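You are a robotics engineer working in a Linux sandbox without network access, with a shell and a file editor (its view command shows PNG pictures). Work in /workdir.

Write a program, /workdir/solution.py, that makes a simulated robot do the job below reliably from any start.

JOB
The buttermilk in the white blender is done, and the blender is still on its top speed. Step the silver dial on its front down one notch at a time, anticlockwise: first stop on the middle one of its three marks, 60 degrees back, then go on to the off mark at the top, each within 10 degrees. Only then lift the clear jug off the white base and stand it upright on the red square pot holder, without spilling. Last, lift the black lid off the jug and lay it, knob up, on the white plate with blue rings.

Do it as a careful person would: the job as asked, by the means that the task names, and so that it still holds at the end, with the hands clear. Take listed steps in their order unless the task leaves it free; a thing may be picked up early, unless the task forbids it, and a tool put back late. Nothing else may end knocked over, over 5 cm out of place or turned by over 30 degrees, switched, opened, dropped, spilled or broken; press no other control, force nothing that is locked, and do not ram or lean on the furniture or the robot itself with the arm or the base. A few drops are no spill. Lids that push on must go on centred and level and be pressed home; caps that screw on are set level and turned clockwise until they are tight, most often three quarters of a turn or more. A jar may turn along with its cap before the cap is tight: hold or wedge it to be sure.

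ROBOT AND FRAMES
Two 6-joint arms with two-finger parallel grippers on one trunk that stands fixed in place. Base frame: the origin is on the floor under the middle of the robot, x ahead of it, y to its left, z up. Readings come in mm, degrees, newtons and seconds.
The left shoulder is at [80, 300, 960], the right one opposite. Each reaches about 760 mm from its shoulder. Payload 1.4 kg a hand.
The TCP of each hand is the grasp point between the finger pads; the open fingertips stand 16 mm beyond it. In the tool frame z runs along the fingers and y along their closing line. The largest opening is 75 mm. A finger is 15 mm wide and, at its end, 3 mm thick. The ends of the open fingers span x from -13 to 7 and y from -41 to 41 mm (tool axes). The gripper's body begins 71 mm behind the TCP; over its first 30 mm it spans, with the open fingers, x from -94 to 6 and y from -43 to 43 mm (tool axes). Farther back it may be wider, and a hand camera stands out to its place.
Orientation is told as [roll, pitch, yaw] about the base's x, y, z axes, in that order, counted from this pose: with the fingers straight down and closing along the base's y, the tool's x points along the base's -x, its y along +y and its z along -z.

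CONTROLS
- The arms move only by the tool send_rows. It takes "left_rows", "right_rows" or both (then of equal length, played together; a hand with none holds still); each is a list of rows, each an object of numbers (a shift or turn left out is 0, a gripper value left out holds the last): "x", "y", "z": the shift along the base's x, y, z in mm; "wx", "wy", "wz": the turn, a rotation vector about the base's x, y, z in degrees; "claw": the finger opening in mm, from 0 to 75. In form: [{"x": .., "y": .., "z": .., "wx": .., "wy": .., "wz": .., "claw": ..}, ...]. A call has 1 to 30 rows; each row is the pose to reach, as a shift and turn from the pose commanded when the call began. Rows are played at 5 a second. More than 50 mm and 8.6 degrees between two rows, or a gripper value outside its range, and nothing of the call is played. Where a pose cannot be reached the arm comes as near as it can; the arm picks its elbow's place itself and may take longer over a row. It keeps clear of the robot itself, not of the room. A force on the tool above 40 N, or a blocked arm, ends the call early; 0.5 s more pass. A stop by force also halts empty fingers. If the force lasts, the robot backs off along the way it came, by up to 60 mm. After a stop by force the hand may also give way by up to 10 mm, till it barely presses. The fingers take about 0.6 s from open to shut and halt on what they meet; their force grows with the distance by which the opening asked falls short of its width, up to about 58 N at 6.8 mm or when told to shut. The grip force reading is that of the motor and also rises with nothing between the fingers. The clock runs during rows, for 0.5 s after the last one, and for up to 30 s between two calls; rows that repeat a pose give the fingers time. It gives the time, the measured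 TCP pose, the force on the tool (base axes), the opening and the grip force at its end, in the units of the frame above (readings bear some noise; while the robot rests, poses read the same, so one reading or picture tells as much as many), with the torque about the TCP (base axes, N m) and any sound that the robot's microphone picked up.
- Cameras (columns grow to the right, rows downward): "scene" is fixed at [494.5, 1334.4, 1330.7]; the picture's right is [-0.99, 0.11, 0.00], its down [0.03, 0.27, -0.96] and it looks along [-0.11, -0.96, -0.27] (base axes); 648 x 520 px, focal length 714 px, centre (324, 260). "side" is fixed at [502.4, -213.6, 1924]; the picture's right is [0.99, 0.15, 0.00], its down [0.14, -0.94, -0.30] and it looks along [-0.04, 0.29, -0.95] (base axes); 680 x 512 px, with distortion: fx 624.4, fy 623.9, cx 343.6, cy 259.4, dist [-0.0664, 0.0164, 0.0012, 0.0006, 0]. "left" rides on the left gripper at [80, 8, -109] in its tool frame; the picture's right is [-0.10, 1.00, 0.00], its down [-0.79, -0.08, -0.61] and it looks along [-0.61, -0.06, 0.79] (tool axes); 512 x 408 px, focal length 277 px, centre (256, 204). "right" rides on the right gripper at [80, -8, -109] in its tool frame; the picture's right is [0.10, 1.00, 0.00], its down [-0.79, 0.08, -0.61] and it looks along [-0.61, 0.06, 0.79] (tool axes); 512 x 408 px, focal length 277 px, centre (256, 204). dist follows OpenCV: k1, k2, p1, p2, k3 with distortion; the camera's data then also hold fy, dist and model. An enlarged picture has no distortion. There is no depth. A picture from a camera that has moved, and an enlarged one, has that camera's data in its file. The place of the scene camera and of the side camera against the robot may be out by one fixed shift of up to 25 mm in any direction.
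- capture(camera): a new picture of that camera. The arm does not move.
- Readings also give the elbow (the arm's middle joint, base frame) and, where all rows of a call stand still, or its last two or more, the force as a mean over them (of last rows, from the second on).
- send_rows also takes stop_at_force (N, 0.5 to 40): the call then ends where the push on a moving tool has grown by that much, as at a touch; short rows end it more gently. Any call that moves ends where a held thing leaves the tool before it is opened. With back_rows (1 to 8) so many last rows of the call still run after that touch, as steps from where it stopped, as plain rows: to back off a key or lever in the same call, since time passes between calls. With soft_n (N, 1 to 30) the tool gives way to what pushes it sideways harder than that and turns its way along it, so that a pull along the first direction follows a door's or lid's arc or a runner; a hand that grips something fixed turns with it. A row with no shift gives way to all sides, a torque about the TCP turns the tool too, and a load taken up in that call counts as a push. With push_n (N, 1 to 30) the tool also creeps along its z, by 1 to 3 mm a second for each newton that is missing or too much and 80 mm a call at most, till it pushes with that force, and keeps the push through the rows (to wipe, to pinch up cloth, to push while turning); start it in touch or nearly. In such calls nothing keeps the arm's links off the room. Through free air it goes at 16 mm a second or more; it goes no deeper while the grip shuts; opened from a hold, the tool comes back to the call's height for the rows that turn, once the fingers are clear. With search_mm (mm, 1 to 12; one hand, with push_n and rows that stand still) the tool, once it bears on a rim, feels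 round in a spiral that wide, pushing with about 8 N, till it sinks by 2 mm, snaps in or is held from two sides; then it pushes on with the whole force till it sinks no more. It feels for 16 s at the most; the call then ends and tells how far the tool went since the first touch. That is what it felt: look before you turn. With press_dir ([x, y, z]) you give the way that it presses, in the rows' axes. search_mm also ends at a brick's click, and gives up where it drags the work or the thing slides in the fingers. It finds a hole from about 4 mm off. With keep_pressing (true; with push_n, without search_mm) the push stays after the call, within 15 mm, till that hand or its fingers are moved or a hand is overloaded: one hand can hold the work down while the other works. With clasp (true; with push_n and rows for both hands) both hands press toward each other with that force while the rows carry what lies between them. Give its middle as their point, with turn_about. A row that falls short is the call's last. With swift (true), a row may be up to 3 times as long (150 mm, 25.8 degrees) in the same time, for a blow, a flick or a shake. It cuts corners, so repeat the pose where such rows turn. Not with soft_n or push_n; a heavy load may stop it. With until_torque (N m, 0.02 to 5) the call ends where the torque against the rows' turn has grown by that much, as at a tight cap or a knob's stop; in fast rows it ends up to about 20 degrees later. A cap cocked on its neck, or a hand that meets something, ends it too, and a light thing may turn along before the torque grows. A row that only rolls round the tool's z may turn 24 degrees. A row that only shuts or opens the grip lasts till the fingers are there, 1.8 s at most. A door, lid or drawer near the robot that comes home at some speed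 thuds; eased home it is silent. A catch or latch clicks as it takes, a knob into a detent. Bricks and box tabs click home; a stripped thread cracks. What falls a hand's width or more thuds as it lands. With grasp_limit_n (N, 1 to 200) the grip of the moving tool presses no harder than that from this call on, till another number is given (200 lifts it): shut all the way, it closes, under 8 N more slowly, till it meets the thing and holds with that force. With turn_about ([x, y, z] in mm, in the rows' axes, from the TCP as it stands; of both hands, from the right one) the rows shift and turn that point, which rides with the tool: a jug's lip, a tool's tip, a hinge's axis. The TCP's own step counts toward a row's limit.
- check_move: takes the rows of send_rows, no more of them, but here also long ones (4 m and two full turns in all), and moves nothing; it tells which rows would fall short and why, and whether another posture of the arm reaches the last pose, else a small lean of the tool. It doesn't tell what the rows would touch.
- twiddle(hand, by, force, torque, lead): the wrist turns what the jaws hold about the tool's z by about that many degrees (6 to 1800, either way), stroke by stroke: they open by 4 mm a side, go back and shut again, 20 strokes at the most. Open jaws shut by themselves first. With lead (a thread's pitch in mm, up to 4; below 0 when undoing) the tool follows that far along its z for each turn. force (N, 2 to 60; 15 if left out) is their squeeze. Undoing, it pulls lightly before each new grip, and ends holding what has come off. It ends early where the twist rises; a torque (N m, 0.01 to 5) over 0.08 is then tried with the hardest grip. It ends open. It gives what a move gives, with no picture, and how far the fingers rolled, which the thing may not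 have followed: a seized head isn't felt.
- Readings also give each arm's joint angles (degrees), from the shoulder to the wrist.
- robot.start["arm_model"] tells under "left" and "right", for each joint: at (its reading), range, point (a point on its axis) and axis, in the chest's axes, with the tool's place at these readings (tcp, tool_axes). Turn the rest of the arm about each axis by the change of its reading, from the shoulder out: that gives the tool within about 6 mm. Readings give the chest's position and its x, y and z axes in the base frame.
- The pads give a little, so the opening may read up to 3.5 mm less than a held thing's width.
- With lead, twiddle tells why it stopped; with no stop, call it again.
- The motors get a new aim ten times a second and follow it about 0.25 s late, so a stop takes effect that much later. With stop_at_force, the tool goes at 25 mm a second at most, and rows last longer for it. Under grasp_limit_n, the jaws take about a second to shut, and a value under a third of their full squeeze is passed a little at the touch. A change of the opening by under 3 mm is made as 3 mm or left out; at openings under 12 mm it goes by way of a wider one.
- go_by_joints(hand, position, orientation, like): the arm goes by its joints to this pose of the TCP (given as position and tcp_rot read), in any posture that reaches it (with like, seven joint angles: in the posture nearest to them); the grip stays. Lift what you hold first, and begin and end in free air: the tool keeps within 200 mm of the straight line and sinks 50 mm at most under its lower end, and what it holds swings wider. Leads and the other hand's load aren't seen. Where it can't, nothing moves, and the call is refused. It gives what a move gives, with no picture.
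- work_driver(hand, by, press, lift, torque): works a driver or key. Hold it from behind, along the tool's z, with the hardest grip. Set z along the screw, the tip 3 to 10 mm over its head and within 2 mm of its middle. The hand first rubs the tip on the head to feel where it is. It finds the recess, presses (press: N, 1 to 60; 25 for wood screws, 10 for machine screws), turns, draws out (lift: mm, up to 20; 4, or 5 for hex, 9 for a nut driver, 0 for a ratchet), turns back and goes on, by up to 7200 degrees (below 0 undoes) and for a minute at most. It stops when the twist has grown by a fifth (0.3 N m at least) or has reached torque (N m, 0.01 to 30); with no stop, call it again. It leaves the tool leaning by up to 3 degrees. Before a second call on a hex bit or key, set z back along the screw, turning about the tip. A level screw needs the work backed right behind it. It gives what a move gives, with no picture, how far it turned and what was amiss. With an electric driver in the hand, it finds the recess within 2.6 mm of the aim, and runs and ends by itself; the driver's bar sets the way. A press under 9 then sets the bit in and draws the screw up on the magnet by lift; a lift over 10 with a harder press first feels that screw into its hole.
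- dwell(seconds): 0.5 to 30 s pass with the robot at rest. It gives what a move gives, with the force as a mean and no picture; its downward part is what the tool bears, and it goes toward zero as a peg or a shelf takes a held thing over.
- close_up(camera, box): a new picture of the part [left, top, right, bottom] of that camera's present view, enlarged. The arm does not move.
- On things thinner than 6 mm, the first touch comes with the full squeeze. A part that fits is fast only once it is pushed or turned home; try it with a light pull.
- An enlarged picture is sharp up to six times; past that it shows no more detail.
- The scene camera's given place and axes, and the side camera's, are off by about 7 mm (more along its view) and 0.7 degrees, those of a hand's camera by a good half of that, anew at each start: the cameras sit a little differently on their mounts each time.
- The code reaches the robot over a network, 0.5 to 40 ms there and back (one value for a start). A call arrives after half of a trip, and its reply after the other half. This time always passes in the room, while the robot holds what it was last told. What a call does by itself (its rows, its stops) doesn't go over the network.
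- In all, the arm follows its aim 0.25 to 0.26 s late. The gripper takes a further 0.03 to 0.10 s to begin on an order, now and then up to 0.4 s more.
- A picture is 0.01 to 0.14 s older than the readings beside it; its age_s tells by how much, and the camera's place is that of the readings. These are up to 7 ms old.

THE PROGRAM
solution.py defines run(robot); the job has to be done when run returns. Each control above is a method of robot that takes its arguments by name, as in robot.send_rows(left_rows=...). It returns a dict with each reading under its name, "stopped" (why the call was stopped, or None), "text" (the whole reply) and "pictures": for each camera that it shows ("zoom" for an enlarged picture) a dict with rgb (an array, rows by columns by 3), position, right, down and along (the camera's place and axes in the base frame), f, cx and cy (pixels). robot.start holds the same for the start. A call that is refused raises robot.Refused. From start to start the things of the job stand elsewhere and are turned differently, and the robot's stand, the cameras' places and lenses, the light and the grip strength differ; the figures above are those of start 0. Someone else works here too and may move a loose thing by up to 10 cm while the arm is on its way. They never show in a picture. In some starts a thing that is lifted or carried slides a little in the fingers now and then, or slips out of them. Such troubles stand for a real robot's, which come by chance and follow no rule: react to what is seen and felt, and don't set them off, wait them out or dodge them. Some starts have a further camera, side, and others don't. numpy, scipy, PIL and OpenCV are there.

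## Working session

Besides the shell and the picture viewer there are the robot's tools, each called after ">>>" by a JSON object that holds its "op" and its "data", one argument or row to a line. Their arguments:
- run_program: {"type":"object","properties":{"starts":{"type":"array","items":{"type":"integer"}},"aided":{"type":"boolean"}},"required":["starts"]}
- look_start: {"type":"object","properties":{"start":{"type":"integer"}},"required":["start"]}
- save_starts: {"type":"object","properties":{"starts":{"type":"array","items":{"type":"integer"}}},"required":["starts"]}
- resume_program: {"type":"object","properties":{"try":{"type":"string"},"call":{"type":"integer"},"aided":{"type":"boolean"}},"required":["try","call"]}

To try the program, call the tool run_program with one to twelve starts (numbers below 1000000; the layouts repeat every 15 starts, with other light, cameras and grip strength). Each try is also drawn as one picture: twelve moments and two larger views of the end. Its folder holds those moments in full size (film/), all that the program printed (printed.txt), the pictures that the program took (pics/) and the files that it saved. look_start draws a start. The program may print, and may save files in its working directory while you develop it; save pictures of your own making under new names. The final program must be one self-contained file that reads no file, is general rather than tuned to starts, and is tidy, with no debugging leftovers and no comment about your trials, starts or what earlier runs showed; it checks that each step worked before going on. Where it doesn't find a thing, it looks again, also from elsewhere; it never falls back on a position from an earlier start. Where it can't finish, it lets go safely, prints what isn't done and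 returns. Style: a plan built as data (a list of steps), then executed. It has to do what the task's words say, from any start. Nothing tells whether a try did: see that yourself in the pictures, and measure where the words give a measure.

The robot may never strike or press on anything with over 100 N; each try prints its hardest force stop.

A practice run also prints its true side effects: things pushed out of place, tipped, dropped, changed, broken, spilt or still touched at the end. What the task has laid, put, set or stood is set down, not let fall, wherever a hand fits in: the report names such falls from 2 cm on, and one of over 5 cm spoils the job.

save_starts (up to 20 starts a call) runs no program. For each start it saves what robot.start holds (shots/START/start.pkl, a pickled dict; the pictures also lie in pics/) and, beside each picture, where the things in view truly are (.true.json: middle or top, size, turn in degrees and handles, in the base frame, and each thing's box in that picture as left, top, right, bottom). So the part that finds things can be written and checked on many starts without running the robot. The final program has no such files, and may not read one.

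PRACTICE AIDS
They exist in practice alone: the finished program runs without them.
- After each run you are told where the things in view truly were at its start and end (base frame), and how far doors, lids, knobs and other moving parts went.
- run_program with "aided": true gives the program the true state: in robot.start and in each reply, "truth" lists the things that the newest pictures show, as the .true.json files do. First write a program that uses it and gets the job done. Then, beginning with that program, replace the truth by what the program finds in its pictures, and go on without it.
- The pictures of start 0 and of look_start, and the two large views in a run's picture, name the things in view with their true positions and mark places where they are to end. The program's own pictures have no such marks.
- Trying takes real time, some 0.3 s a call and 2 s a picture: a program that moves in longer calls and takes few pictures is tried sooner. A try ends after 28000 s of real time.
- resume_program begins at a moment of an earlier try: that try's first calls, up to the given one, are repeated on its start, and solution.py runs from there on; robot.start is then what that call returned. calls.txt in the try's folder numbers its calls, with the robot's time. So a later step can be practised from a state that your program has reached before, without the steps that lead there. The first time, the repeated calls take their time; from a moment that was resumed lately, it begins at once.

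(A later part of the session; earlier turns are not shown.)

```bash
cd /workdir && wc -l src/*.py && cat src/e_job.py
```

```text
  112 src/a_head.py
  111 src/b_shapes.py
  177 src/c_vision.py
  163 src/d_arm.py
  610 src/e_job.py
   84 src/z_dev.py
 1257 total
# ---------------------------------------------------------------- finding and watching

COUNTER = 800
SURE, LIKELY, UNCHANGED = 0.7, 0.55, 0.38  # shares of an outline that lie on edges

# A thing on the counter, the hand that looks for it, and its lookouts as (eye, point looked at).
Landmark = namedtuple("Landmark", "name shape yaws sway least side lookouts")
THE_BLENDER = Landmark("blender", BLENDER, (0,), (5, 5, 10), SURE, "right", [
    ((270, -100, 1020), (620, -60, 900)), ((280, -250, 1060), (660, -120, 900)), ((280, -10, 1060), (660, 0, 900))])
THE_POT_HOLDER = Landmark("pot holder", POT_HOLDER, (0, 30, 60), (6, 6, 20), SURE, "left", [
    ((230, 370, 1070), (510, 110, 810)), ((240, 340, 1130), (520, -30, 810)), ((240, 380, 1130), (540, 260, 810))])
THE_PLATE = Landmark("plate", PLATE, (0,), (6, 6, 0), SURE, "right", [
    ((300, -160, 1100), (340, 350, 810)), ((280, -130, 1160), (440, 400, 810)), ((300, -130, 1160), (270, 400, 810))])
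THE_FALLEN_LID = Landmark("lid", LID, (0,), (8, 8, 0), LIKELY, "left", [
    ((220, 400, 1070), (370, 320, 810)), ((230, 370, 1070), (450, 190, 810)), ((230, 300, 1070), (440, 430, 810))])


class Astray(Trouble):
    """A thing is not, or no longer, where it should be."""


def scan(view, landmark):
    """The best fit of the landmark on all the counter that this view shows."""
    cells = np.array(list(product(range(250, 850, 100), range(-400, 601, 100), [COUNTER])), float)
    guesses = [upright(cell, yaw) for cell in cells[view.shows(cells + 30 * UP)] for yaw in landmark.yaws]
    return locate(view, landmark.shape, guesses, (56, 56, 56), landmark.sway, 8)


def search_for(arm, landmark):
    """Look from one lookout after another. Gives the landmark's pose and where it was seen from."""
    for eye, point in landmark.lookouts:
        arm.leap(arm.facing(eye, point))
        arm.wait(0.5)
        pose, support = scan(arm.look(), landmark)
        if support > landmark.least:
            return pose, eye
    raise Trouble(f"the {landmark.name} is nowhere to be seen")


def seek(arm, shape, guesses, sway, viewpoints, claw):
    """Look near the guesses from one viewpoint after another. Gives the pose, or None."""
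    for viewpoint in viewpoints:
        arm.move(viewpoint, claw)
        view = arm.look()
        pose, support = surest(locate(view, shape, [guess], (40, 40, 40), sway, 4) for guess in guesses)
        if support > LIKELY:
            return pose
    return None


def sight(view, name, shape, guess, spread, sway, step=4):
    """A closer fit of a thing that has been found before."""
    pose, support = locate(view, shape, [guess], spread, sway, step)
    require(support > LIKELY, f"the {name} is not where it was seen")
    return pose


class Watch:
    """A hand that keeps its camera on the landmark on which the other hand sets something down."""

    def __init__(self, arm, landmark):
        self.arm, self.landmark = arm, landmark
        self.find()

    def find(self):
        arm, landmark = self.arm, self.landmark
        self.pose, eye = search_for(arm, landmark)
        arm.leap(arm.facing(eye, self.pose.place + 25 * UP))
        arm.wait(0.5)
        self.pose = sight(arm.zoom(self.rim, 30), landmark.name, landmark.shape, self.pose, (24, 24, 24), landmark.sway)

    @property
    def rim(self):
        return self.pose.at(self.landmark.shape[0].points)

    @property
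    def frame(self):
        """The landmark's place, with axes that are level as the landmark shows the counter to be."""
        return Pose(self.pose.place, rotation(lean_of(self.pose)))

    def confirm(self, view):
        pose, support = locate(view, self.landmark.shape, [self.pose], (12, 12, 0), (0, 0, self.landmark.sway[2]), 4)
        if support < SURE:
            raise Astray(f"the {self.landmark.name} has been moved")
        self.pose = pose

    def spot(self, cargo, guesses, landed, doubt=0):
        """The cargo's pose against the landmark, near one of the guesses. None if it does not show."""
        def seated(guess):
            height = cargo.seat + cargo.radius * np.hypot(*guess.turn[:2, 2])
            return Pose(level(guess.place) + UP * height, guess.turn)
        shape, spread = (cargo.standing, (24, 24, 2)) if landed else (cargo.hanging, (48, 48, doubt))
        guesses = [self.frame.carrying(seated(guess) if landed else guess) for guess in guesses]
        view = self.arm.zoom([*self.rim, *guesses[0].at(lathe((cargo.radius, 0), (cargo.radius, 35)))], 35)
        pose, support = surest(locate(view, shape, [guess], spread, (5, 5, 0), 4) for guess in guesses)
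        if len(guesses) > 1 and not landed:  # lean and distance look much alike: let the likeliest guess decide
            pose, support = refine(view, shape, pose, guesses[0], np.r_[spread, 8, 8, 0], 5)
        body = lathe((cargo.radius + 6, -5), (cargo.radius + 21, 200))
        view.cover((pose if support > LIKELY else guesses[0]).at(body))
        self.confirm(view)
        return self.frame.seeing(pose) if support > LIKELY else None


# ---------------------------------------------------------------- carrying

Cargo = namedtuple("Cargo", [
    "name",
    "hanging", "standing", "radius",  # what the watching hand sees of it
    "weight", "mass_centre",          # in N, and in its own frame
    "width", "claw",                  # of the part gripped, and the opening that lets it go
    "droop",                          # how far its load rolls the hand beyond the readings
    "pace", "lift",                   # the longest step of its carry, and the carry's height
    "seat",                           # its foot's height over the counter at the end
    "heights",                        # where its way down pauses for a look
    "touch"])                         # the lag that tells of its landing
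THE_JUG = Cargo("jug", COLLAR, COLLAR, radius=50, weight=9.6, mass_centre=JUG_MASS_CENTRE, width=16, claw=35,
                droop=2, pace=25, lift=85, seat=POT_HOLDER_TOP, heights=(110, 45), touch=26)
THE_LID = Cargo("lid", LID_FOOT, LID_TOP, radius=70, weight=1.0, mass_centre=20 * UP, width=50, claw=WIDE_OPEN,
                droop=0, pace=200, lift=45, seat=PLATE_WELL, heights=(45, 25), touch=9)

FULL_GRIP, HINGE_GRIP = 200, 10
HANDLE_DEPTH = 25  # how far behind the TCP the handle is held, where the fingers are broad
UNSEEN, SEEN = 40, 4  # the doubt about a carried thing's height, before and after it has been watched
LEAN_LIMITS = (8, 12, 15, 15)  # the lean from which the jug may settle by itself, after each try to right it
FULL_RAKE, RAKE_PER_MM = 22, 0.45  # how far the jug is tilted toward the hand, and per mm that it is up
SETTLING = 10  # how far the tilted jug swings round its handle, till it rests against the hand


class Carry:
    """A thing in a hand. Places are those of its foot; swing is the hand's yaw since it gripped."""

    def __init__(self, arm, cargo, pose):
        arm.grip(FULL_GRIP, cargo.width, cargo.name)
        self.arm, self.cargo, self.pose = arm, cargo, pose
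        self.grasp = arm.pose
        self.hang = self.stance = self.grasp.seeing(pose)  # in the tool frame: as it is, and stood upright
        self.foot = self.hang.place
        self.tilt = np.zeros(3)
        self.aim = upright(pose.place)
        self.floor = pose.place[2]
        self.doubt = UNSEEN
        self.lags = []

    @property
    def place(self):
        return self.arm.pose.at(self.foot)

    @property
    def lean(self):
        return self.aim.turn @ self.tilt

    @property
    def slant(self):
        return np.linalg.norm(self.tilt)

    @property
    def held(self):
        return self.arm.opening > self.cargo.width / 2

    @property
    def lag(self):
        """How far above its aim the thing hangs in free air."""
        return np.mean(self.lags) if self.lags else 0.0

    def tool_for(self, aim, droop=0.0):
        turn = aim.turn @ rotation(self.pose.turn[:, 0] * droop) @ self.grasp.turn
        return Pose(aim.place - turn @ self.foot, turn)

    def braced(self, aim, share):
        tool = self.tool_for(aim, share * self.cargo.droop)
        return self.arm.chain.braced(tool, self.hang.at(self.cargo.mass_centre), share * self.cargo.weight)

    def move(self, aim, share):
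        self.arm.move(self.braced(aim, share))

    def inspect(self):
        """The lid hangs under the fingers, where it cannot lean."""

    def postures(self):
        """The poses that the thing may have."""
        return [upright(self.place)]

    def seen_as(self, pose):
        """Take in the other hand's sight of it. Gives its place in the terms of that sight."""
        return pose.place

    def bear(self, aim, share=1.0):
        """Aim the hand so that, with this share of the thing's weight on it, the thing is at aim."""
        self.move(aim, share)
        self.aim = aim
        if abs(self.arm.opening - self.cargo.width) > 4:
            self.arm.wait(1)
        require(self.held, f"the {self.cargo.name} slipped out of the fingers")

    def go(self, place, swing=None):
        """Carry it in short steps. The arm's friction leaves it within a band about each aim."""
        goal = Pose(place - UP * self.lag, self.aim.turn if swing is None else yawed(swing))
        for aim in self.aim.path_to(goal, self.cargo.pace, 8):
            self.bear(aim)
            if self.place[2] > self.pose.place[2] + 15:
                self.lags.append(self.place[2] - aim.place[2])

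    def take_weight(self):
        for share in (0.45, 0.9):
            self.bear(self.aim, share)

    def rise(self):
        """Go up till the foot is well clear of where the thing stood."""
        top = self.pose.place[2] + self.cargo.lift
        self.go(level(self.aim.place) + UP * top)
        for _ in range(9):
            self.inspect()
            if self.place[2] > top - self.cargo.touch:
                return
            self.bear(self.aim.moved(20 * UP))
        raise Trouble(f"the {self.cargo.name} does not come up")

    def land(self, spot):
        """Lower it, steering for this spot, till the hand no longer follows its aim."""
        for _ in range(24):
            self.bear(self.aim.moved(level(spot - self.place) / 2 - UP * self.cargo.touch / 3))
            if self.place[2] - self.aim.place[2] > self.lag + self.cargo.touch:
                return
        raise Trouble(f"the {self.cargo.name} meets nothing to stand on")

    def let_go(self):
        """Hand over the weight and open. Gives the thing's pose."""
        for share in (0.5, 0.0):
            self.bear(Pose(self.place, self.aim.turn), share)
        rest = Pose(self.place, self.aim.turn @ self.grasp.turn @ self.stance.turn)
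        self.open()
        return rest

    def freed(self, tool):
        """The pose in which a hand that has set the thing down has room to open."""
        return tool

    def open(self):
        self.arm.release(self.cargo.claw)


class JugCarry(Carry):
    """The jug hangs beside the fingers, and leans if it slips. foot is then where its foot will be
    once it is tipped back over its lowest edge."""

    def __init__(self, arm, pose):
        super().__init__(arm, THE_JUG, pose.swung(pose.at(HANDLE_GRIP), SETTLING * UP))
        self.looks = self.hang.carrying(upright(HANDLE_GRIP))
        self.rake = np.zeros(3)

    def move(self, aim, share):
        """Tilt the jug toward the hand, as far as its height and the wrist allow. It then hangs on
        the fingers as on a hook, and does not rely on their squeeze alone."""
        height = aim.place[2] + self.lag - self.floor if share == 1 else 0
        angles = np.arange(np.clip(RAKE_PER_MM * height, 0, FULL_RAKE), -5, -2)
        rakes = -np.outer(angles, aim.turn @ self.grasp.turn[:, 1])
        self.rake, tool = max(((rake, self.braced(aim.moved(spin=rake), share)) for rake in rakes),
                              key=lambda choice: min(2, self.arm.chain.margin(choice[1])))
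        self.arm.leap(tool)

    def inspect(self):
        """See whether the jug has slipped in the fingers, and if so roughly how it hangs now."""
        tool, view = self.arm.pose, self.arm.look()
        if locate(view, HELD_JUG, [tool.carrying(self.looks)], (4, 4, 4), (3, 3, 3), 4).support > UNCHANGED:
            return
        gripped = Pose(tool.at((0, 0, -10)), tool.turn @ self.grasp.turn.T @ self.pose.turn)
        guesses = [gripped.moved(spin=tool.turn[:, 1] * pitch).carrying(upright(-15 * UP, yaw))
                   for pitch in range(-40, 71, 10) for yaw in range(-90, 61, 15)]
        pose, support = locate(view, HELD_JUG, guesses, (15, 15, 25), (10, 10, 10))
        if support > LIKELY:
            self.looks, self.doubt = tool.seeing(pose), UNSEEN
            self.rehang(pose.carrying(upright(-HANDLE_GRIP)))

    def rehang(self, pose):
        before, self.hang = self.place, self.arm.pose.seeing(pose)
        tool = self.arm.pose.moved(spin=-self.rake)
        pose = tool.carrying(self.hang)
        stood = stood_up(pose, self.cargo.radius)
        self.foot = tool.own(stood.place)
        self.stance = Pose(stood.at(pose.own(tool.place)), tool.turn).seeing(stood)
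        self.tilt = self.aim.turn.T @ lean_of(pose)
        self.aim = self.aim.moved(self.place - before)

    def hinged(self, spin):
        return self.arm.pose.carrying(self.hang).swung(self.arm.pose.place, spin)

    def relean(self, lean):
        self.rehang(self.hinged(-lean_of(self.hinged(np.zeros(3)))).swung(self.arm.pose.place, lean))

    def postures(self):
        return [self.hinged(self.arm.pose.turn[:, 1] * pitch) for pitch in (0, 8, -8, 16, -16)]

    def seen_as(self, pose):
        self.relean(lean_of(pose))
        return pose.place + self.arm.pose.turn @ (self.foot - self.hang.place)

    def tip_back(self):
        """With its edge on the ground, draw its handle over, the loosened fingers serving as a hinge."""
        pressed = Pose(self.place - 10 * UP, self.aim.turn)
        self.bear(pressed, 0.3)
        self.arm.grip(HINGE_GRIP, self.cargo.width, "handle")
        for lean in np.linspace(self.lean, 3 * unit(self.lean), int(self.slant / 4) + 1)[1:]:
            self.relean(lean)
            self.bear(pressed, 0.3)
        self.arm.grip(FULL_GRIP, self.cargo.width, "handle")

    def freed(self, tool):
        return tool.swung(tool.at((0, 0, -HANDLE_DEPTH)), UP * (SETTLING + 5))

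    def open(self):
        """Swing the loosened fingers away from the jug's wall, or they would push it as they open."""
        self.arm.release(self.cargo.width + 5)
        self.arm.move(self.freed(self.arm.aim), self.cargo.claw)


# ---------------------------------------------------------------- the job

DIAL_TOLERANCE = 5
HANDLE_TURN = tool_turn(0, -88, 2)
ON_TARGET, WELL_ON = 18, 25  # how far from the middle a thing may be, in the hand and let go
ATTEMPTS = 4


class Job:
    """The steps. What a hand has found is kept in terms of that hand's own readings."""

    def __init__(self, robot):
        readings = dict(robot.start)
        self.arms = {side: Arm(robot, readings, side) for side in ("left", "right")}
        self.left, self.right = self.arms.values()
        self.blender = self.jug = self.lid = self.watch = self.carry = None
        self.target = None  # the watched landmark's place, for the hand that carries

    def rest(self, *sides):
        for side in sides:
            arm = self.arms[side]
            arm.move(Pose(np.array([340, np.sign(arm.shoulder[1]) * 320, 1110]), tool_turn(0, -30, 0)), WIDE_OPEN)

    def find_blender(self):
        if self.blender is None:
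            self.blender, _ = search_for(self.right, THE_BLENDER)

    # The dial

    def read_dial(self):
        view = self.right.zoom([self.blender.at(DIAL.place)], 62)
        self.blender = sight(view, "dial", DISC, self.blender, (24, 24, 24), (0, 0, 0))
        angle, clarity = dial_angle(view, self.blender)
        require(clarity > 2, "the dial cannot be read")
        return angle

    def dial_grasp(self, roll, distance=0):
        tool = Pose(self.blender.at(DIAL.at((4, 0, 21 + distance))), self.blender.turn @ tool_turn(0, -57, 0))
        return tool.swung(self.blender.at(DIAL.place), self.blender.turn @ DIAL_AXIS * roll)

    def turn_dial(self, mark):
        arm = self.right
        arm.move(self.dial_grasp(0, 75), 55)
        excess = np.clip(self.read_dial() - mark, -65, 65)
        if abs(excess) <= DIAL_TOLERANCE:
            return
        arm.reach(self.dial_grasp(excess / 2, 45))
        self.read_dial()
        arm.reach(self.dial_grasp(excess / 2), 8)
        arm.grip(25, 33, "dial")
        centre, axis = self.blender.at(DIAL.place), self.blender.turn @ DIAL_AXIS
        arm.play([arm.aim.swung(centre, -axis * angle) for angle in np.linspace(0, excess, 14)[1:]])
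        arm.release(55)
        arm.move(arm.aim.moved(-55 * axis), pace=15)

    def check_dial(self, mark):
        self.right.wait(2)
        require(abs(self.read_dial() - mark) <= DIAL_TOLERANCE, "the dial is off its mark")

    # Taking the jug and the lid

    def find_jug(self):
        if self.jug is None:
            self.jug = Pose(self.blender.at(BASE_HEIGHT * UP), self.blender.turn)
        guesses = [self.jug.moved(spin=UP * yaw) for yaw in (-15, 0, 15)]
        viewpoints = [Pose(self.jug.at(place), self.jug.turn @ tool_turn(0, -70, 0))
                      for place in ((-150, -120, 120), (-170, -170, 170), (-190, -80, 150))]
        pose = seek(self.right, JUG, guesses, (2, 2, 10), viewpoints, THE_JUG.claw)
        require(pose is not None, "the jug is nowhere to be seen")
        self.jug = pose

    def handle_grasp(self, distance=0):
        return self.jug.carrying(Pose(HANDLE_GRIP + (HANDLE_DEPTH - distance, 0, 0), HANDLE_TURN))

    def take_jug(self):
        arm = self.right
        arm.reach(self.handle_grasp(66 + HANDLE_DEPTH))
        self.jug = sight(arm.look(), "handle", HANDLE_BEND, self.jug, (4, 18, 18), (1, 0.5, 0), 3)
        arm.reach(self.handle_grasp(31 + HANDLE_DEPTH), 12)
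        self.jug = sight(arm.look(), "handle", HANDLE_BEND, self.jug, (3, 8, 8), (0, 0, 0), 2)
        arm.reach(self.handle_grasp(), 8)
        self.carry = JugCarry(arm, self.jug)

    def knob_grasp(self, pitch, back=0, up=0):
        yaw = heading(self.lid.place - self.left.shoulder)
        turn = self.lid.turn @ tool_turn(0, -pitch, yaw)
        corner = self.lid.at(yawed(yaw) @ (-back, 0, KNOB_FOOT + 1.5 + up))
        return Pose(corner - turn @ FINGER_CORNER, turn)

    def knob_pitch(self):
        def room(pitch):
            return min(8, self.left.chain.margin(self.knob_grasp(pitch, up=55)))
        return max((35, 40, 45, 50, 55), key=room)

    def seek_lid(self):
        pitch = self.knob_pitch()
        viewpoints = [self.knob_grasp(pitch, 90, 75), self.knob_grasp(pitch - 12, 50, 90)]
        return seek(self.left, LID, [self.lid], (5, 5, 0), viewpoints, WIDE_OPEN)

    def find_lid(self):
        """Look where the lid was left, and failing that all over the counter."""
        pose = self.seek_lid()
        if pose is None:
            self.rest("left")
            self.lid, _ = search_for(self.left, THE_FALLEN_LID)
            pose = self.seek_lid()
        require(pose is not None, "the lid is nowhere to be seen")
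        self.lid = pose

    def take_lid(self):
        arm, pitch = self.left, self.knob_pitch()
        arm.reach(self.knob_grasp(pitch, 30, 25))
        self.lid = sight(arm.look(), "lid", LID, self.lid, (15, 15, 15), (2, 2, 0), 3)
        arm.reach(self.knob_grasp(pitch, 0, 8), 10)
        self.lid = sight(arm.look(), "lid", LID, self.lid, (6, 6, 6), (1, 1, 0), 2)
        arm.reach(self.knob_grasp(pitch), 4)
        self.carry = Carry(arm, THE_LID, self.lid)

    # Carrying and setting down

    def watch_over(self, landmark):
        self.watch = Watch(self.arms[landmark.side], landmark)
        self.target = level(self.watch.pose.place) + COUNTER * UP

    def relate_to_blender(self):
        """Put the target in the right hand's terms, by way of the blender that both hands see."""
        seen, support = scan(self.left.look(), THE_BLENDER)
        offset = seen.own(self.watch.pose.place) if support > SURE else self.blender.own(self.target)
        self.target = self.blender.at(level(offset))

    def best_swing(self):
        """The swing that leaves most room to the joints, and between the hand and the blender."""
        carry, arm = self.carry, self.carry.arm
        natural = heading(self.target - arm.shoulder) - heading(carry.pose.place - arm.shoulder)

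        def merit(swing):
            tool = carry.tool_for(upright(self.target + carry.cargo.seat * UP, swing))
            above = tool.moved(UP * (carry.place - self.target))
            tool = tool.moved(tool.turn @ (carry.foot - carry.stance.place))
            freed = carry.freed(tool)
            room = min(12, arm.chain.margin(above, tool, freed.moved(-70 * freed.turn[:, 2])))
            if carry.cargo is THE_JUG:
                corners = np.r_[tool.at(HAND_CORNERS), freed.at(HAND_CORNERS)] - self.blender.place
                room = min(room, (np.hypot(*corners.T[:2]).min() - BASE_RADIUS - 10) / 3)
            return room - abs(swing - natural) / 15
        return max(range(-60, 81, 10), key=merit)

    def carry_over(self):
        carry = self.carry
        carry.rise()
        carry.go(level(self.target) + UP * (carry.pose.place[2] + carry.cargo.lift), self.best_swing())
        carry.floor, carry.doubt = self.target[2] + carry.cargo.seat, UNSEEN

    def lift(self):
        self.carry.take_weight()
        self.carry_over()

    def measure(self, landed=False):
        """The cargo's offset from its seat, as the watching hand sees it."""
        carry = self.carry
        carry.arm.wait(0.5)
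        carry.inspect()
        guesses = [pose.moved(-self.target) for pose in carry.postures()]
        pose = self.watch.spot(carry.cargo, guesses, landed, carry.doubt)
        carry.doubt = UNSEEN if pose is None else SEEN
        if pose is not None:
            offset = carry.seen_as(pose)
            self.target = carry.place - offset
        return carry.place - self.target - carry.cargo.seat * UP

    def lower(self):
        carry, cargo = self.carry, self.carry.cargo
        self.watch.confirm(self.watch.arm.zoom(self.watch.rim, 30))
        for height in cargo.heights + cargo.heights[-1:] * 3:
            carry.go(self.target + UP * (cargo.seat + height))
            miss = np.linalg.norm(level(self.measure()))
            if height == cargo.heights[-1] and miss < 8:
                break
        carry.land(self.target)
        for limit in LEAN_LIMITS:
            if np.linalg.norm(self.measure(landed=True)) > ON_TARGET:
                raise Astray(f"the {cargo.name} has come down beside its place")
            if carry.slant < limit:
                return
            carry.tip_back()
        raise Trouble(f"the {cargo.name} cannot be stood up")

    def set_down(self):
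        """Bring the cargo down on the landmark, and follow the landmark if it is moved meanwhile."""
        for _ in range(ATTEMPTS):
            try:
                return self.lower()
            except Astray as trouble:
                print(f"Looking again: {trouble}.")
            self.carry.rise()
            before = self.watch.pose.place
            self.watch.find()
            self.target = self.target + level(self.watch.pose.place - before)
            self.carry_over()
        raise Trouble(f"the {self.carry.cargo.name} does not come to rest on the {self.watch.landmark.name}")

    def leave(self, pose):
        """Note where the hand has left its cargo."""
        if self.carry.cargo is THE_JUG:
            self.jug = pose
        else:
            self.lid = pose
        self.carry = None

    def release(self):
        """Let go and draw back; farther, if the fingers then still shut on something."""
        arm, claw = self.carry.arm, self.carry.cargo.claw
        self.leave(self.carry.let_go())
        arm.back_off(100)
        if arm.shut(HINGE_GRIP) > 5:
            arm.release(claw)
            arm.back_off(60)

    def check_placed(self, cargo):
        pose = self.watch.spot(cargo, [upright((0, 0, 0))], landed=True)
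        require(pose is not None and np.linalg.norm(level(pose.place)) < WELL_ON,
                f"the {cargo.name} is not squarely on the {self.watch.landmark.name}")
        if cargo is THE_JUG:
            top = self.watch.frame.at(pose.place + LID_SEAT * UP)
            self.lid = upright(level(top) + UP * (COUNTER + cargo.seat + LID_SEAT))

    # After trouble

    def put_down(self):
        """Free the hand that carries. What has slipped out is expected at the nearer end of its way."""
        carry = self.carry
        if carry is None:
            return
        seat = Pose(self.target + carry.cargo.seat * UP, carry.aim.turn @ carry.pose.turn)
        gone, to_go = (np.linalg.norm(level(end.place - carry.place)) for end in (carry.pose, seat))
        if not carry.held:
            return self.leave(carry.pose if gone < to_go else seat)
        if gone > ON_TARGET:
            self.carry_over()
            carry.go(seat.place + UP * carry.cargo.heights[-1])
        carry.land(carry.place)
        if carry.slant > LEAN_LIMITS[-1]:
            carry.tip_back()
        self.release()

    def withdraw(self):
        for arm in self.arms.values():
            if arm.gripping:
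                arm.release(min(WIDE_OPEN, arm.opening + 20))
            arm.back_off(100)
        self.blender = None


PLAN = [
    ("raise the hands", [(Job.rest, "left", "right")]),
    ("turn the dial to its middle mark", [(Job.find_blender,), (Job.turn_dial, 60), (Job.check_dial, 60)]),
    ("turn the dial to the off mark", [(Job.find_blender,), (Job.turn_dial, 0), (Job.check_dial, 0)]),
    ("stand the jug on the pot holder", [
        (Job.find_blender,), (Job.watch_over, THE_POT_HOLDER), (Job.relate_to_blender,), (Job.find_jug,),
        (Job.take_jug,), (Job.lift,), (Job.set_down,), (Job.release,), (Job.check_placed, THE_JUG)]),
    ("lay the lid on the plate", [
        (Job.rest, "right"), (Job.watch_over, THE_PLATE), (Job.find_lid,),
        (Job.take_lid,), (Job.lift,), (Job.set_down,), (Job.release,), (Job.check_placed, THE_LID)]),
    ("take the hands clear", [(Job.rest, "left", "right")]),
]
RECOVERY = [(Job.put_down,), (Job.withdraw,), (Job.rest, "left", "right")]


def attempt(job, steps):
    try:
        for step, *arguments in steps:
            step(job, *arguments)
    except Trouble as trouble:
        print(f"Trouble: {trouble}.")
        return False
    return True


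def accomplish(job, steps):
    """Try the steps a few times; after each trouble the hands are freed and drawn away."""
    for _ in range(ATTEMPTS):
        if attempt(job, steps):
            return True
        if not any(attempt(job, RECOVERY) for _ in range(ATTEMPTS)):
            break
    return False


def run(robot):
    job = Job(robot)
    for index, (_, steps) in enumerate(PLAN):
        if not accomplish(job, steps):
            print("Not done: " + "; ".join(goal for goal, _ in PLAN[index:]) + ".")
            return
    print("Done.")
```

```bash
cd /workdir && cat src/a_head.py src/b_shapes.py src/c_vision.py
```

```text
"""Switch the blender off, stand its jug on the pot holder and lay the lid on the plate.

Things are found by fitting their known outlines to the hand cameras' pictures. The arms are
soft and their readings are off by some degrees, so each grasp is aimed from close by, each
setting down is watched by the other hand's camera, and heights are found by touch.
Lengths are in mm and angles in degrees.
"""
from collections import namedtuple
from itertools import product

import cv2
import numpy as np
from scipy.ndimage import map_coordinates
from scipy.spatial.transform import Rotation

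UP = np.array([0.0, 0.0, 1.0])
FINGERS_DOWN = np.diag([-1.0, 1.0, -1.0])


class Trouble(Exception):
    """A step could not be finished."""


def require(condition, complaint):
    if not condition:
        raise Trouble(complaint)


# ---------------------------------------------------------------- geometry

def unit(vector):
    return np.asarray(vector, float) / np.linalg.norm(vector)


def rotation(vector):
    return Rotation.from_rotvec(np.asarray(vector, float), degrees=True).as_matrix()


def rotation_vector(matrix):
    return Rotation.from_matrix(matrix).as_rotvec(degrees=True)


def yawed(angle):
    return rotation(UP * angle)


def heading(vector):
    return np.degrees(np.arctan2(vector[1], vector[0]))


def level(vector):
    return np.array([vector[0], vector[1], 0.0])


def tool_turn(roll, pitch, yaw):
    return Rotation.from_euler("xyz", [roll, pitch, yaw], degrees=True).as_matrix() @ FINGERS_DOWN


def tool_angles(turn):
    return Rotation.from_matrix(turn @ FINGERS_DOWN.T).as_euler("xyz", degrees=True)


class Pose(namedtuple("Pose", "place turn")):
    """A frame: its origin and its rotation matrix."""

    def at(self, points):
        return np.asarray(points, float) @ self.turn.T + self.place

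    def own(self, points):
        return (np.asarray(points, float) - self.place) @ self.turn

    def carrying(self, inner):
        """A pose given in this frame, in the terms of the outer one."""
        return Pose(self.at(inner.place), self.turn @ inner.turn)

    def seeing(self, outer):
        return Pose(self.own(outer.place), self.turn.T @ outer.turn)

    def moved(self, shift=(0, 0, 0), spin=(0, 0, 0)):
        return Pose(self.place + np.asarray(shift, float), rotation(spin) @ self.turn)

    def swung(self, pivot, spin):
        swing = rotation(spin)
        return Pose(pivot + swing @ (self.place - pivot), swing @ self.turn)

    def gap_to(self, other):
        return other.place - self.place, rotation_vector(other.turn @ self.turn.T)

    def path_to(self, other, longest, widest):
        """Even steps to the other pose, none longer or turning wider than this."""
        shift, spin = self.gap_to(other)
        count = int(max(np.linalg.norm(shift) / longest, np.linalg.norm(spin) / widest)) + 1
        return [self.moved(shift * share, spin * share) for share in np.arange(1, count + 1) / count]


def upright(place, yaw=0.0):
    return Pose(np.asarray(place, float), yawed(yaw))


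def lean_of(pose):
    """The rotation vector that takes the vertical to the pose's z axis."""
    across = np.cross(UP, pose.turn[:, 2])
    return across / np.sinc(np.arccos(min(1.0, pose.turn[2, 2])) / np.pi) * 180 / np.pi


def stood_up(pose, radius):
    """A leaning thing, tipped back over the lowest edge of its round foot."""
    lean = lean_of(pose)
    edge = pose.place + radius * np.cross(lean, pose.turn[:, 2]) / max(np.linalg.norm(lean), 1e-6)
    return pose.swung(edge, -lean)


# ---------------------------------------------------------------- shapes

LIGHT, WHITE, RED = 0, 1, 2

# A convex piece of a thing. sign: +1 where it is lighter (or redder) than what lies round it.
# kind: a "solid" hides other solids' edges, a "mark" lies on a surface, a "band" is the near
# side of an upright cylinder. keep picks the outline points that count.
Part = namedtuple("Part", "points sign layer kind keep", defaults=(LIGHT, "solid", None))


def lathe(*profile):
    """Points of a body of revolution about z, from (radius, height) pairs."""
    angles = np.linspace(0, 2 * np.pi, 64, endpoint=False)
    return np.concatenate([np.c_[radius * np.cos(angles), radius * np.sin(angles), np.full(64, height)]
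                           for radius, height in profile])


def rod(start, end, radius):
    ball = lathe(*((radius * np.cos(a), radius * np.sin(a)) for a in np.linspace(-1.3, 1.3, 7)))[::4]
    return np.r_[ball + start, ball + end]


def dark_band(radius, bottom, top, keep=None):
    return Part(np.array([[radius, 0, bottom], [radius, 0, top]], float), -1, kind="band", keep=keep)


def rounded_square(half, corner, height):
    ring = lathe((corner, height))
    return ring + (half - corner) * np.sign(ring) * [1, 1, 0]


def finger(side, opening, root):
    """A finger in the tool frame, from its tip back to root: (z, far edge's x, thickness)."""
    z, x, thickness = root
    corners = [(6.5, 0, 16), (-6.7, 0, 16), (6.5, 2.6, 16), (-6.7, 2.6, 16),
               (6.5, 0, z), (x, 0, z), (6.5, thickness, z)]
    return (np.array(corners) + [0, opening / 2, 0]) * [1, side, 1]


def fingertips(opening):
    def near_tip(points):
        return (points[:, 2] > -10) | ((points[:, 2] > -30) & (np.abs(points[:, 1]) < opening / 2 + 0.5))
    return [Part(finger(side, opening, (-34, -40.8, 11.7)), -1, keep=near_tip) for side in (1, -1)]


GRIPPER_BODY = np.array(list(product((-60, 6), (-60, 60), (-66, -100))), float)
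HAND_CORNERS = np.array([(0, -27, 16), (0, 27, 16), (0, -45, -70), (0, 45, -70), (95, -30, -110), (95, 15, -110)])
FINGER_CORNER = np.array([6.5, 0, 16])


class Lens:
    """A hand camera in its tool frame; error is how far it truly sits from its given place."""

    def __init__(self, picture, tool):
        self.place = tool.own(picture["position"])
        self.axes = np.array([picture["right"], picture["down"], picture["along"]]) @ tool.turn
        self.focal = picture["f"]
        self.centre = np.array([picture["cx"], picture["cy"]])
        self.size = np.array(picture["rgb"].shape[1::-1])
        self.error = np.zeros(3)

    def project(self, points):
        local = (points - self.place - self.error) @ self.axes.T
        return self.focal * local[..., :2] / np.maximum(local[..., 2:], 1.0) + self.centre

    def mask(self, opening):
        mask = np.zeros(self.size[::-1], np.uint8)
        if opening is not None:
            for piece in [finger(side, opening, (-66, -63, 23)) for side in (1, -1)] + [GRIPPER_BODY]:
                cv2.fillConvexPoly(mask, cv2.convexHull(self.project(piece).astype(np.int32)), 1)
        return cv2.dilate(mask, np.ones((13, 13), np.uint8)) > 0


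# Each thing's own frame stands on the middle of its foot. The blender's dial faces -x, and the
# jug's handle points to -y.
DIAL_AXIS = unit([1, 0, -0.06])
DIAL = Pose(np.array([-81.5, 0, 84.4]), np.array([np.cross([0, 1, 0], -DIAL_AXIS), [0, 1, 0], -DIAL_AXIS]).T)
BLADE_HEIGHT = 24
BASE_RADIUS, BASE_HEIGHT = 85, 150
DISC = [Part(DIAL.at(lathe((35.8, 0), (35.8, -5))), -1, kind="mark")]
BLENDER = DISC + [Part(lathe((85, 12), (84.4, 40), (81.8, 90), (77.4, 115), (61, 149)), 1, WHITE,
                       keep=lambda points: points[:, 2] < 143)]

HANDLE_LINE = [(0, -74, 77.5), (0, -99, 88.8), (0, -108, 102.5), (0, -108, 168), (0, -99, 178.3), (0, -78, 182)]
HANDLE_GRIP = np.array([0, -108, 116.0])
HANDLE = [Part(rod(start, end, 8.7), -1, keep=lambda points: points[:, 1] < -77)
          for start, end in zip(HANDLE_LINE, HANDLE_LINE[1:])]
HANDLE_BEND = [part._replace(keep=lambda points: (points[:, 1] < -77) & (points[:, 2] < 145)) for part in HANDLE[:3]]
COLLAR = [dark_band(50, 0, 31.5)]
JUG = COLLAR + HANDLE
JUG_MASS_CENTRE = np.array([0, -8, 88.0])
LID_SEAT = 193

KNOB_FOOT = 28
CAP = Part(lathe((73.5, 13), (73.5, 22), (70.5, 25), (25, KNOB_FOOT)), -1)
KNOB = Part(lathe((25, KNOB_FOOT), (25, 36), (22, 39)), -1)
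PLUG = Part(lathe((62, 0), (63, 12)), -1)
LID = [CAP, KNOB, dark_band(73.5, 13, 22, keep=lambda points: points[:, 2] > 21.9), dark_band(25, KNOB_FOOT, 36)]
# Over the plate only the lid's lower edge shows against white; on it, that edge is lost in shadow.
LID_FOOT = [CAP._replace(keep=lambda points: points[:, 2] < 21), PLUG]
LID_TOP = [CAP._replace(keep=lambda points: points[:, 2] > 21), KNOB]
# The hand that holds the jug sees its handle and, through the glass, its lid. The origin is the point gripped.
HELD_JUG = ([Part(part.points - HANDLE_GRIP, -1, keep=lambda points: points[:, 1] < 31) for part in HANDLE]
            + [Part(part.points - HANDLE_GRIP + LID_SEAT * UP, -1) for part in (CAP, PLUG)])

POT_HOLDER = [Part(np.r_[rounded_square(73, 34.5, 4), rounded_square(73, 34.5, 7)], 1, RED)]
POT_HOLDER_TOP = 11
PLATE = [Part(lathe((130, 22.4), (130, 24)), 1, WHITE)]
PLATE_WELL = 4


# ---------------------------------------------------------------- vision

Sighting = namedtuple("Sighting", "pose support")


class View:
    """A hand camera's picture, with the part that the hand's own gripper hides."""

    def __init__(self, picture, tool, lens, opening):
        self.eye = picture["position"] + tool.turn @ lens.error
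        self.axes = np.array([picture["right"], picture["down"], picture["along"]])
        self.focal = picture["f"]
        self.centre = np.array([picture["cx"], picture["cy"]])
        self.tool, self.lens = tool, lens
        self.hidden = lens.mask(opening)
        rgb = cv2.GaussianBlur(picture["rgb"].astype(np.float32), (0, 0), 0.7)
        most, least = rgb.max(2), rgb.min(2)
        redness = (rgb[..., 0] - rgb[..., 1:].max(2)) / (rgb.sum(2) + 30)
        self.layers = np.stack([most + 1.5 * (most - least), least, 1000 * np.clip(redness - 0.04, 0, 0.1)])
        self.size = np.array(rgb.shape[1::-1])
        self.covered = np.zeros(rgb.shape[:2], np.uint8)

    def project(self, points):
        local = (points - self.eye) @ self.axes.T
        return self.focal * local[..., :2] / np.maximum(local[..., 2:], 1.0) + self.centre

    def scale(self, point):
        """Pixels per mm at this point."""
        return self.focal / max((point - self.eye) @ self.axes[2], 40.0)

    def cover(self, points):
        """Leave out what lies behind the convex body with these corners."""
        cv2.fillConvexPoly(self.covered, cv2.convexHull(self.project(points).astype(np.int32)), 1)

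    def shows(self, points):
        pixels = np.clip(self.project(points), 0, self.size - 1).astype(int)
        inside = ((pixels > 2) & (pixels < self.size - 3)).all(-1)
        whole = np.clip(self.lens.project(self.tool.own(points)), 0, self.lens.size - 1).astype(int)
        return inside & ~self.hidden[whole[..., 1], whole[..., 0]] & (self.covered[pixels[..., 1], pixels[..., 0]] == 0)

    def read(self, layer, pixels, order=1):
        layer = np.broadcast_to(layer, pixels.shape[:-1])
        return map_coordinates(self.layers, [layer, pixels[..., 1] - 0.5, pixels[..., 0] - 0.5],
                               order=order, mode="nearest")

    def contrast(self, edges, pixels, reach, order=1):
        """The step across each edge, the expected way round: plain, and relative to the light."""
        inner, outer = pixels - edges.normals * reach, pixels + edges.normals * reach
        inside, outside = self.read(edges.layers, inner, order), self.read(edges.layers, outer, order)
        step = edges.signs * (inside - outside)
        return step, step / (np.abs(inside) + np.abs(outside) + 30)


Edges = namedtuple("Edges", "points normals layers signs")


def border(view, part, pose):
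    """The corners of a part's outline, in order, in the thing's own frame."""
    if part.kind == "band":
        (radius, _, bottom), (_, _, top) = part.points
        eye = pose.own(view.eye)
        angles = np.radians(heading(eye)) + np.linspace(-1, 1, 21) * np.arccos(
            min(1.0, radius / np.hypot(*eye[:2])))
        arc = radius * np.c_[np.cos(angles), np.sin(angles), np.zeros(21)]
        return np.r_[arc + UP * bottom, arc[::-1] + UP * top]
    pixels = view.project(pose.at(part.points)).astype(np.float32)
    return part.points[cv2.convexHull(pixels, returnPoints=False)[:, 0]]


def outline(view, shape, pose, spacing):
    """Evenly spaced points on the shape's outline, with their outward normals in the picture."""
    borders = [border(view, part, pose) for part in shape]
    polygons = [view.project(pose.at(corners)).astype(np.float32) for corners in borders]
    columns = []
    for part, corners, polygon in zip(shape, borders, polygons):
        sides = np.roll(corners, -1, 0) - corners
        lengths = np.linalg.norm(sides, axis=1) + 1e-6
        ends = np.cumsum(lengths)
        along = np.arange(spacing / 2, ends[-1], spacing)
        index = np.searchsorted(ends, along)
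        points = corners[index] + sides[index] * (1 - (ends[index] - along) / lengths[index])[:, None]
        normals = (np.roll(polygon, -1, 0) - polygon)[index][:, ::-1] * [1, -1]
        normals /= np.linalg.norm(normals, axis=1, keepdims=True) + 1e-9
        normals *= np.sign(cv2.contourArea(polygon, oriented=True))
        keep = np.ones(len(points), bool) if part.keep is None else part.keep(points)
        beside = view.project(pose.at(points)) + normals
        for other, cover in zip(shape, polygons):
            if other is not part and other.kind == part.kind == "solid":
                keep &= np.array([cv2.pointPolygonTest(cover, tuple(p), False) < 0 for p in beside], bool)
        columns.append((points[keep], normals[keep], np.full(keep.sum(), part.layer),
                        np.full(keep.sum(), part.sign)))
    return Edges(*map(np.concatenate, zip(*columns)))


def search(view, shape, pose, spread, step, count):
    """The best few places, within a box of this half size, for the outline to lie on edges."""
    edges = outline(view, shape, pose, 1.8 * step)
    shifts = np.array(list(product(*(np.arange(-(half // step), half // step + 1) * step for half in spread))))
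    shifts = shifts @ pose.turn.T
    points = pose.at(edges.points) + shifts[:, None]
    shown = view.shows(points)
    _, strength = view.contrast(edges, view.project(points), 0.8 * step * view.scale(pose.place), 0)
    scores = (np.clip(strength / 0.2, -0.5, 1) * shown).sum(1) / (shown.sum(1) + 0.25 * len(edges.points) + 1)
    found = []
    for _ in range(count):
        best = np.argmax(scores)
        found.append(Sighting(pose.moved(shifts[best]), scores[best]))
        scores = np.where(np.linalg.norm(shifts - shifts[best], axis=1) > 2.9 * step, scores, -1)
    return found


def refine(view, shape, pose, prior, leeway, reach):
    """Pull the outline onto the nearest edges. leeway: how far shift and turn may leave the prior."""
    frame = np.kron(np.eye(2), prior.turn)
    stiffness = frame @ np.diag(np.maximum(leeway, 1e-3) ** -2.0) @ frame.T
    support = 0.0
    for window in reach * np.linspace(1, 0.25, 14):
        scale = view.scale(pose.place)
        edges = outline(view, shape, pose, reach / 2)
        total = len(edges.points)
        edges = Edges(*(column[view.shows(pose.at(edges.points))] for column in edges))
        if len(edges.points) < 20:
            return Sighting(pose, 0.0)
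        pixels = view.project(pose.at(edges.points))
        width = max(2.5, window * scale)
        offsets = np.linspace(-width, width, 41)
        probes = pixels + offsets[:, None, None] * edges.normals
        step, strength = np.mean([view.contrast(edges, probes, max(1.0, gap * scale))
                                  for gap in (0.4, 1.0, 2.0)], 0)
        best = np.argmax(step * np.exp(-0.4 * (offsets[:, None] / width) ** 2), 0)
        misses, strength = offsets[best], strength[best, np.arange(len(best))]
        weights = np.clip(strength / 0.15, 0, 1) ** 2 / (1 + (2.5 * misses / width) ** 2) ** 2
        weights *= 12 / len(misses) / max(0.5, 0.3 * scale) ** 2
        slopes = np.stack([((view.project(pose.moved(nudge[:3], nudge[3:]).at(edges.points)) - pixels)
                            * edges.normals).sum(1) for nudge in np.eye(6)], 1)
        change = np.linalg.solve(slopes.T * weights @ slopes + stiffness,
                                 slopes.T * weights @ misses + stiffness @ np.r_[pose.gap_to(prior)])
        pose = pose.moved(change[:3], change[3:])
        found = (strength > 0.06) & (np.abs(misses) < max(1.5, 1.2 * scale))
        support = found.sum() / max(len(found), 0.45 * total)
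    return Sighting(pose, support)


def surest(sightings):
    return max(sightings, key=lambda sighting: sighting.support, default=Sighting(None, 0.0))


def locate(view, shape, guesses, spread, sway, step=5.0):
    """The best fit near any of the guesses: within spread (mm) and about sway (degrees) of it."""
    tries = [(sighting, guess) for guess in guesses for sighting in search(view, shape, guess, spread, step, 3)]
    tries.sort(key=lambda entry: -entry[0].support)
    return surest(refine(view, shape, sighting.pose, guess, np.r_[spread, sway], 1.3 * step)
                  for sighting, guess in tries[:5])


def dial_angle(view, blender):
    """How far clockwise from the off mark the dial's blade points, and how plainly it shows."""
    def read(angles, along, across, height):
        turn = np.radians(angles)[:, None, None]
        up = along * np.cos(turn) - across * np.sin(turn)
        right = along * np.sin(turn) + across * np.cos(turn)
        points = np.stack([up, -right, np.full(up.shape, height)], -1)
        return view.read(WHITE, view.project(blender.at(DIAL.at(points))))

    tilts = np.arange(-12, 12.1, 0.5)
    along, across = np.meshgrid(np.arange(24, 32.1, 0.5), np.arange(-3, 3.1, 0.5))
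    ink = sum((read(tilts + mark, along, across, 0) * np.exp(-(across / 2.5) ** 2)).mean((1, 2))
              for mark in (0, 60, 120))
    angles = np.arange(-30, 150, 0.5)
    along, across = np.meshgrid(np.arange(-15, 15.1, 0.5), np.arange(-7, 7.1, 0.25))
    profiles = np.log(read(angles, along, across, BLADE_HEIGHT) + 20).mean(2)
    lines = (np.diff(profiles) ** 2).sum(1)
    best = np.argmax(lines)
    rivals = lines[np.abs((angles - angles[best] + 90) % 180 - 90) > 15]
    return angles[best] - tilts[np.argmax(ink)], lines[best] / rivals.max()
```

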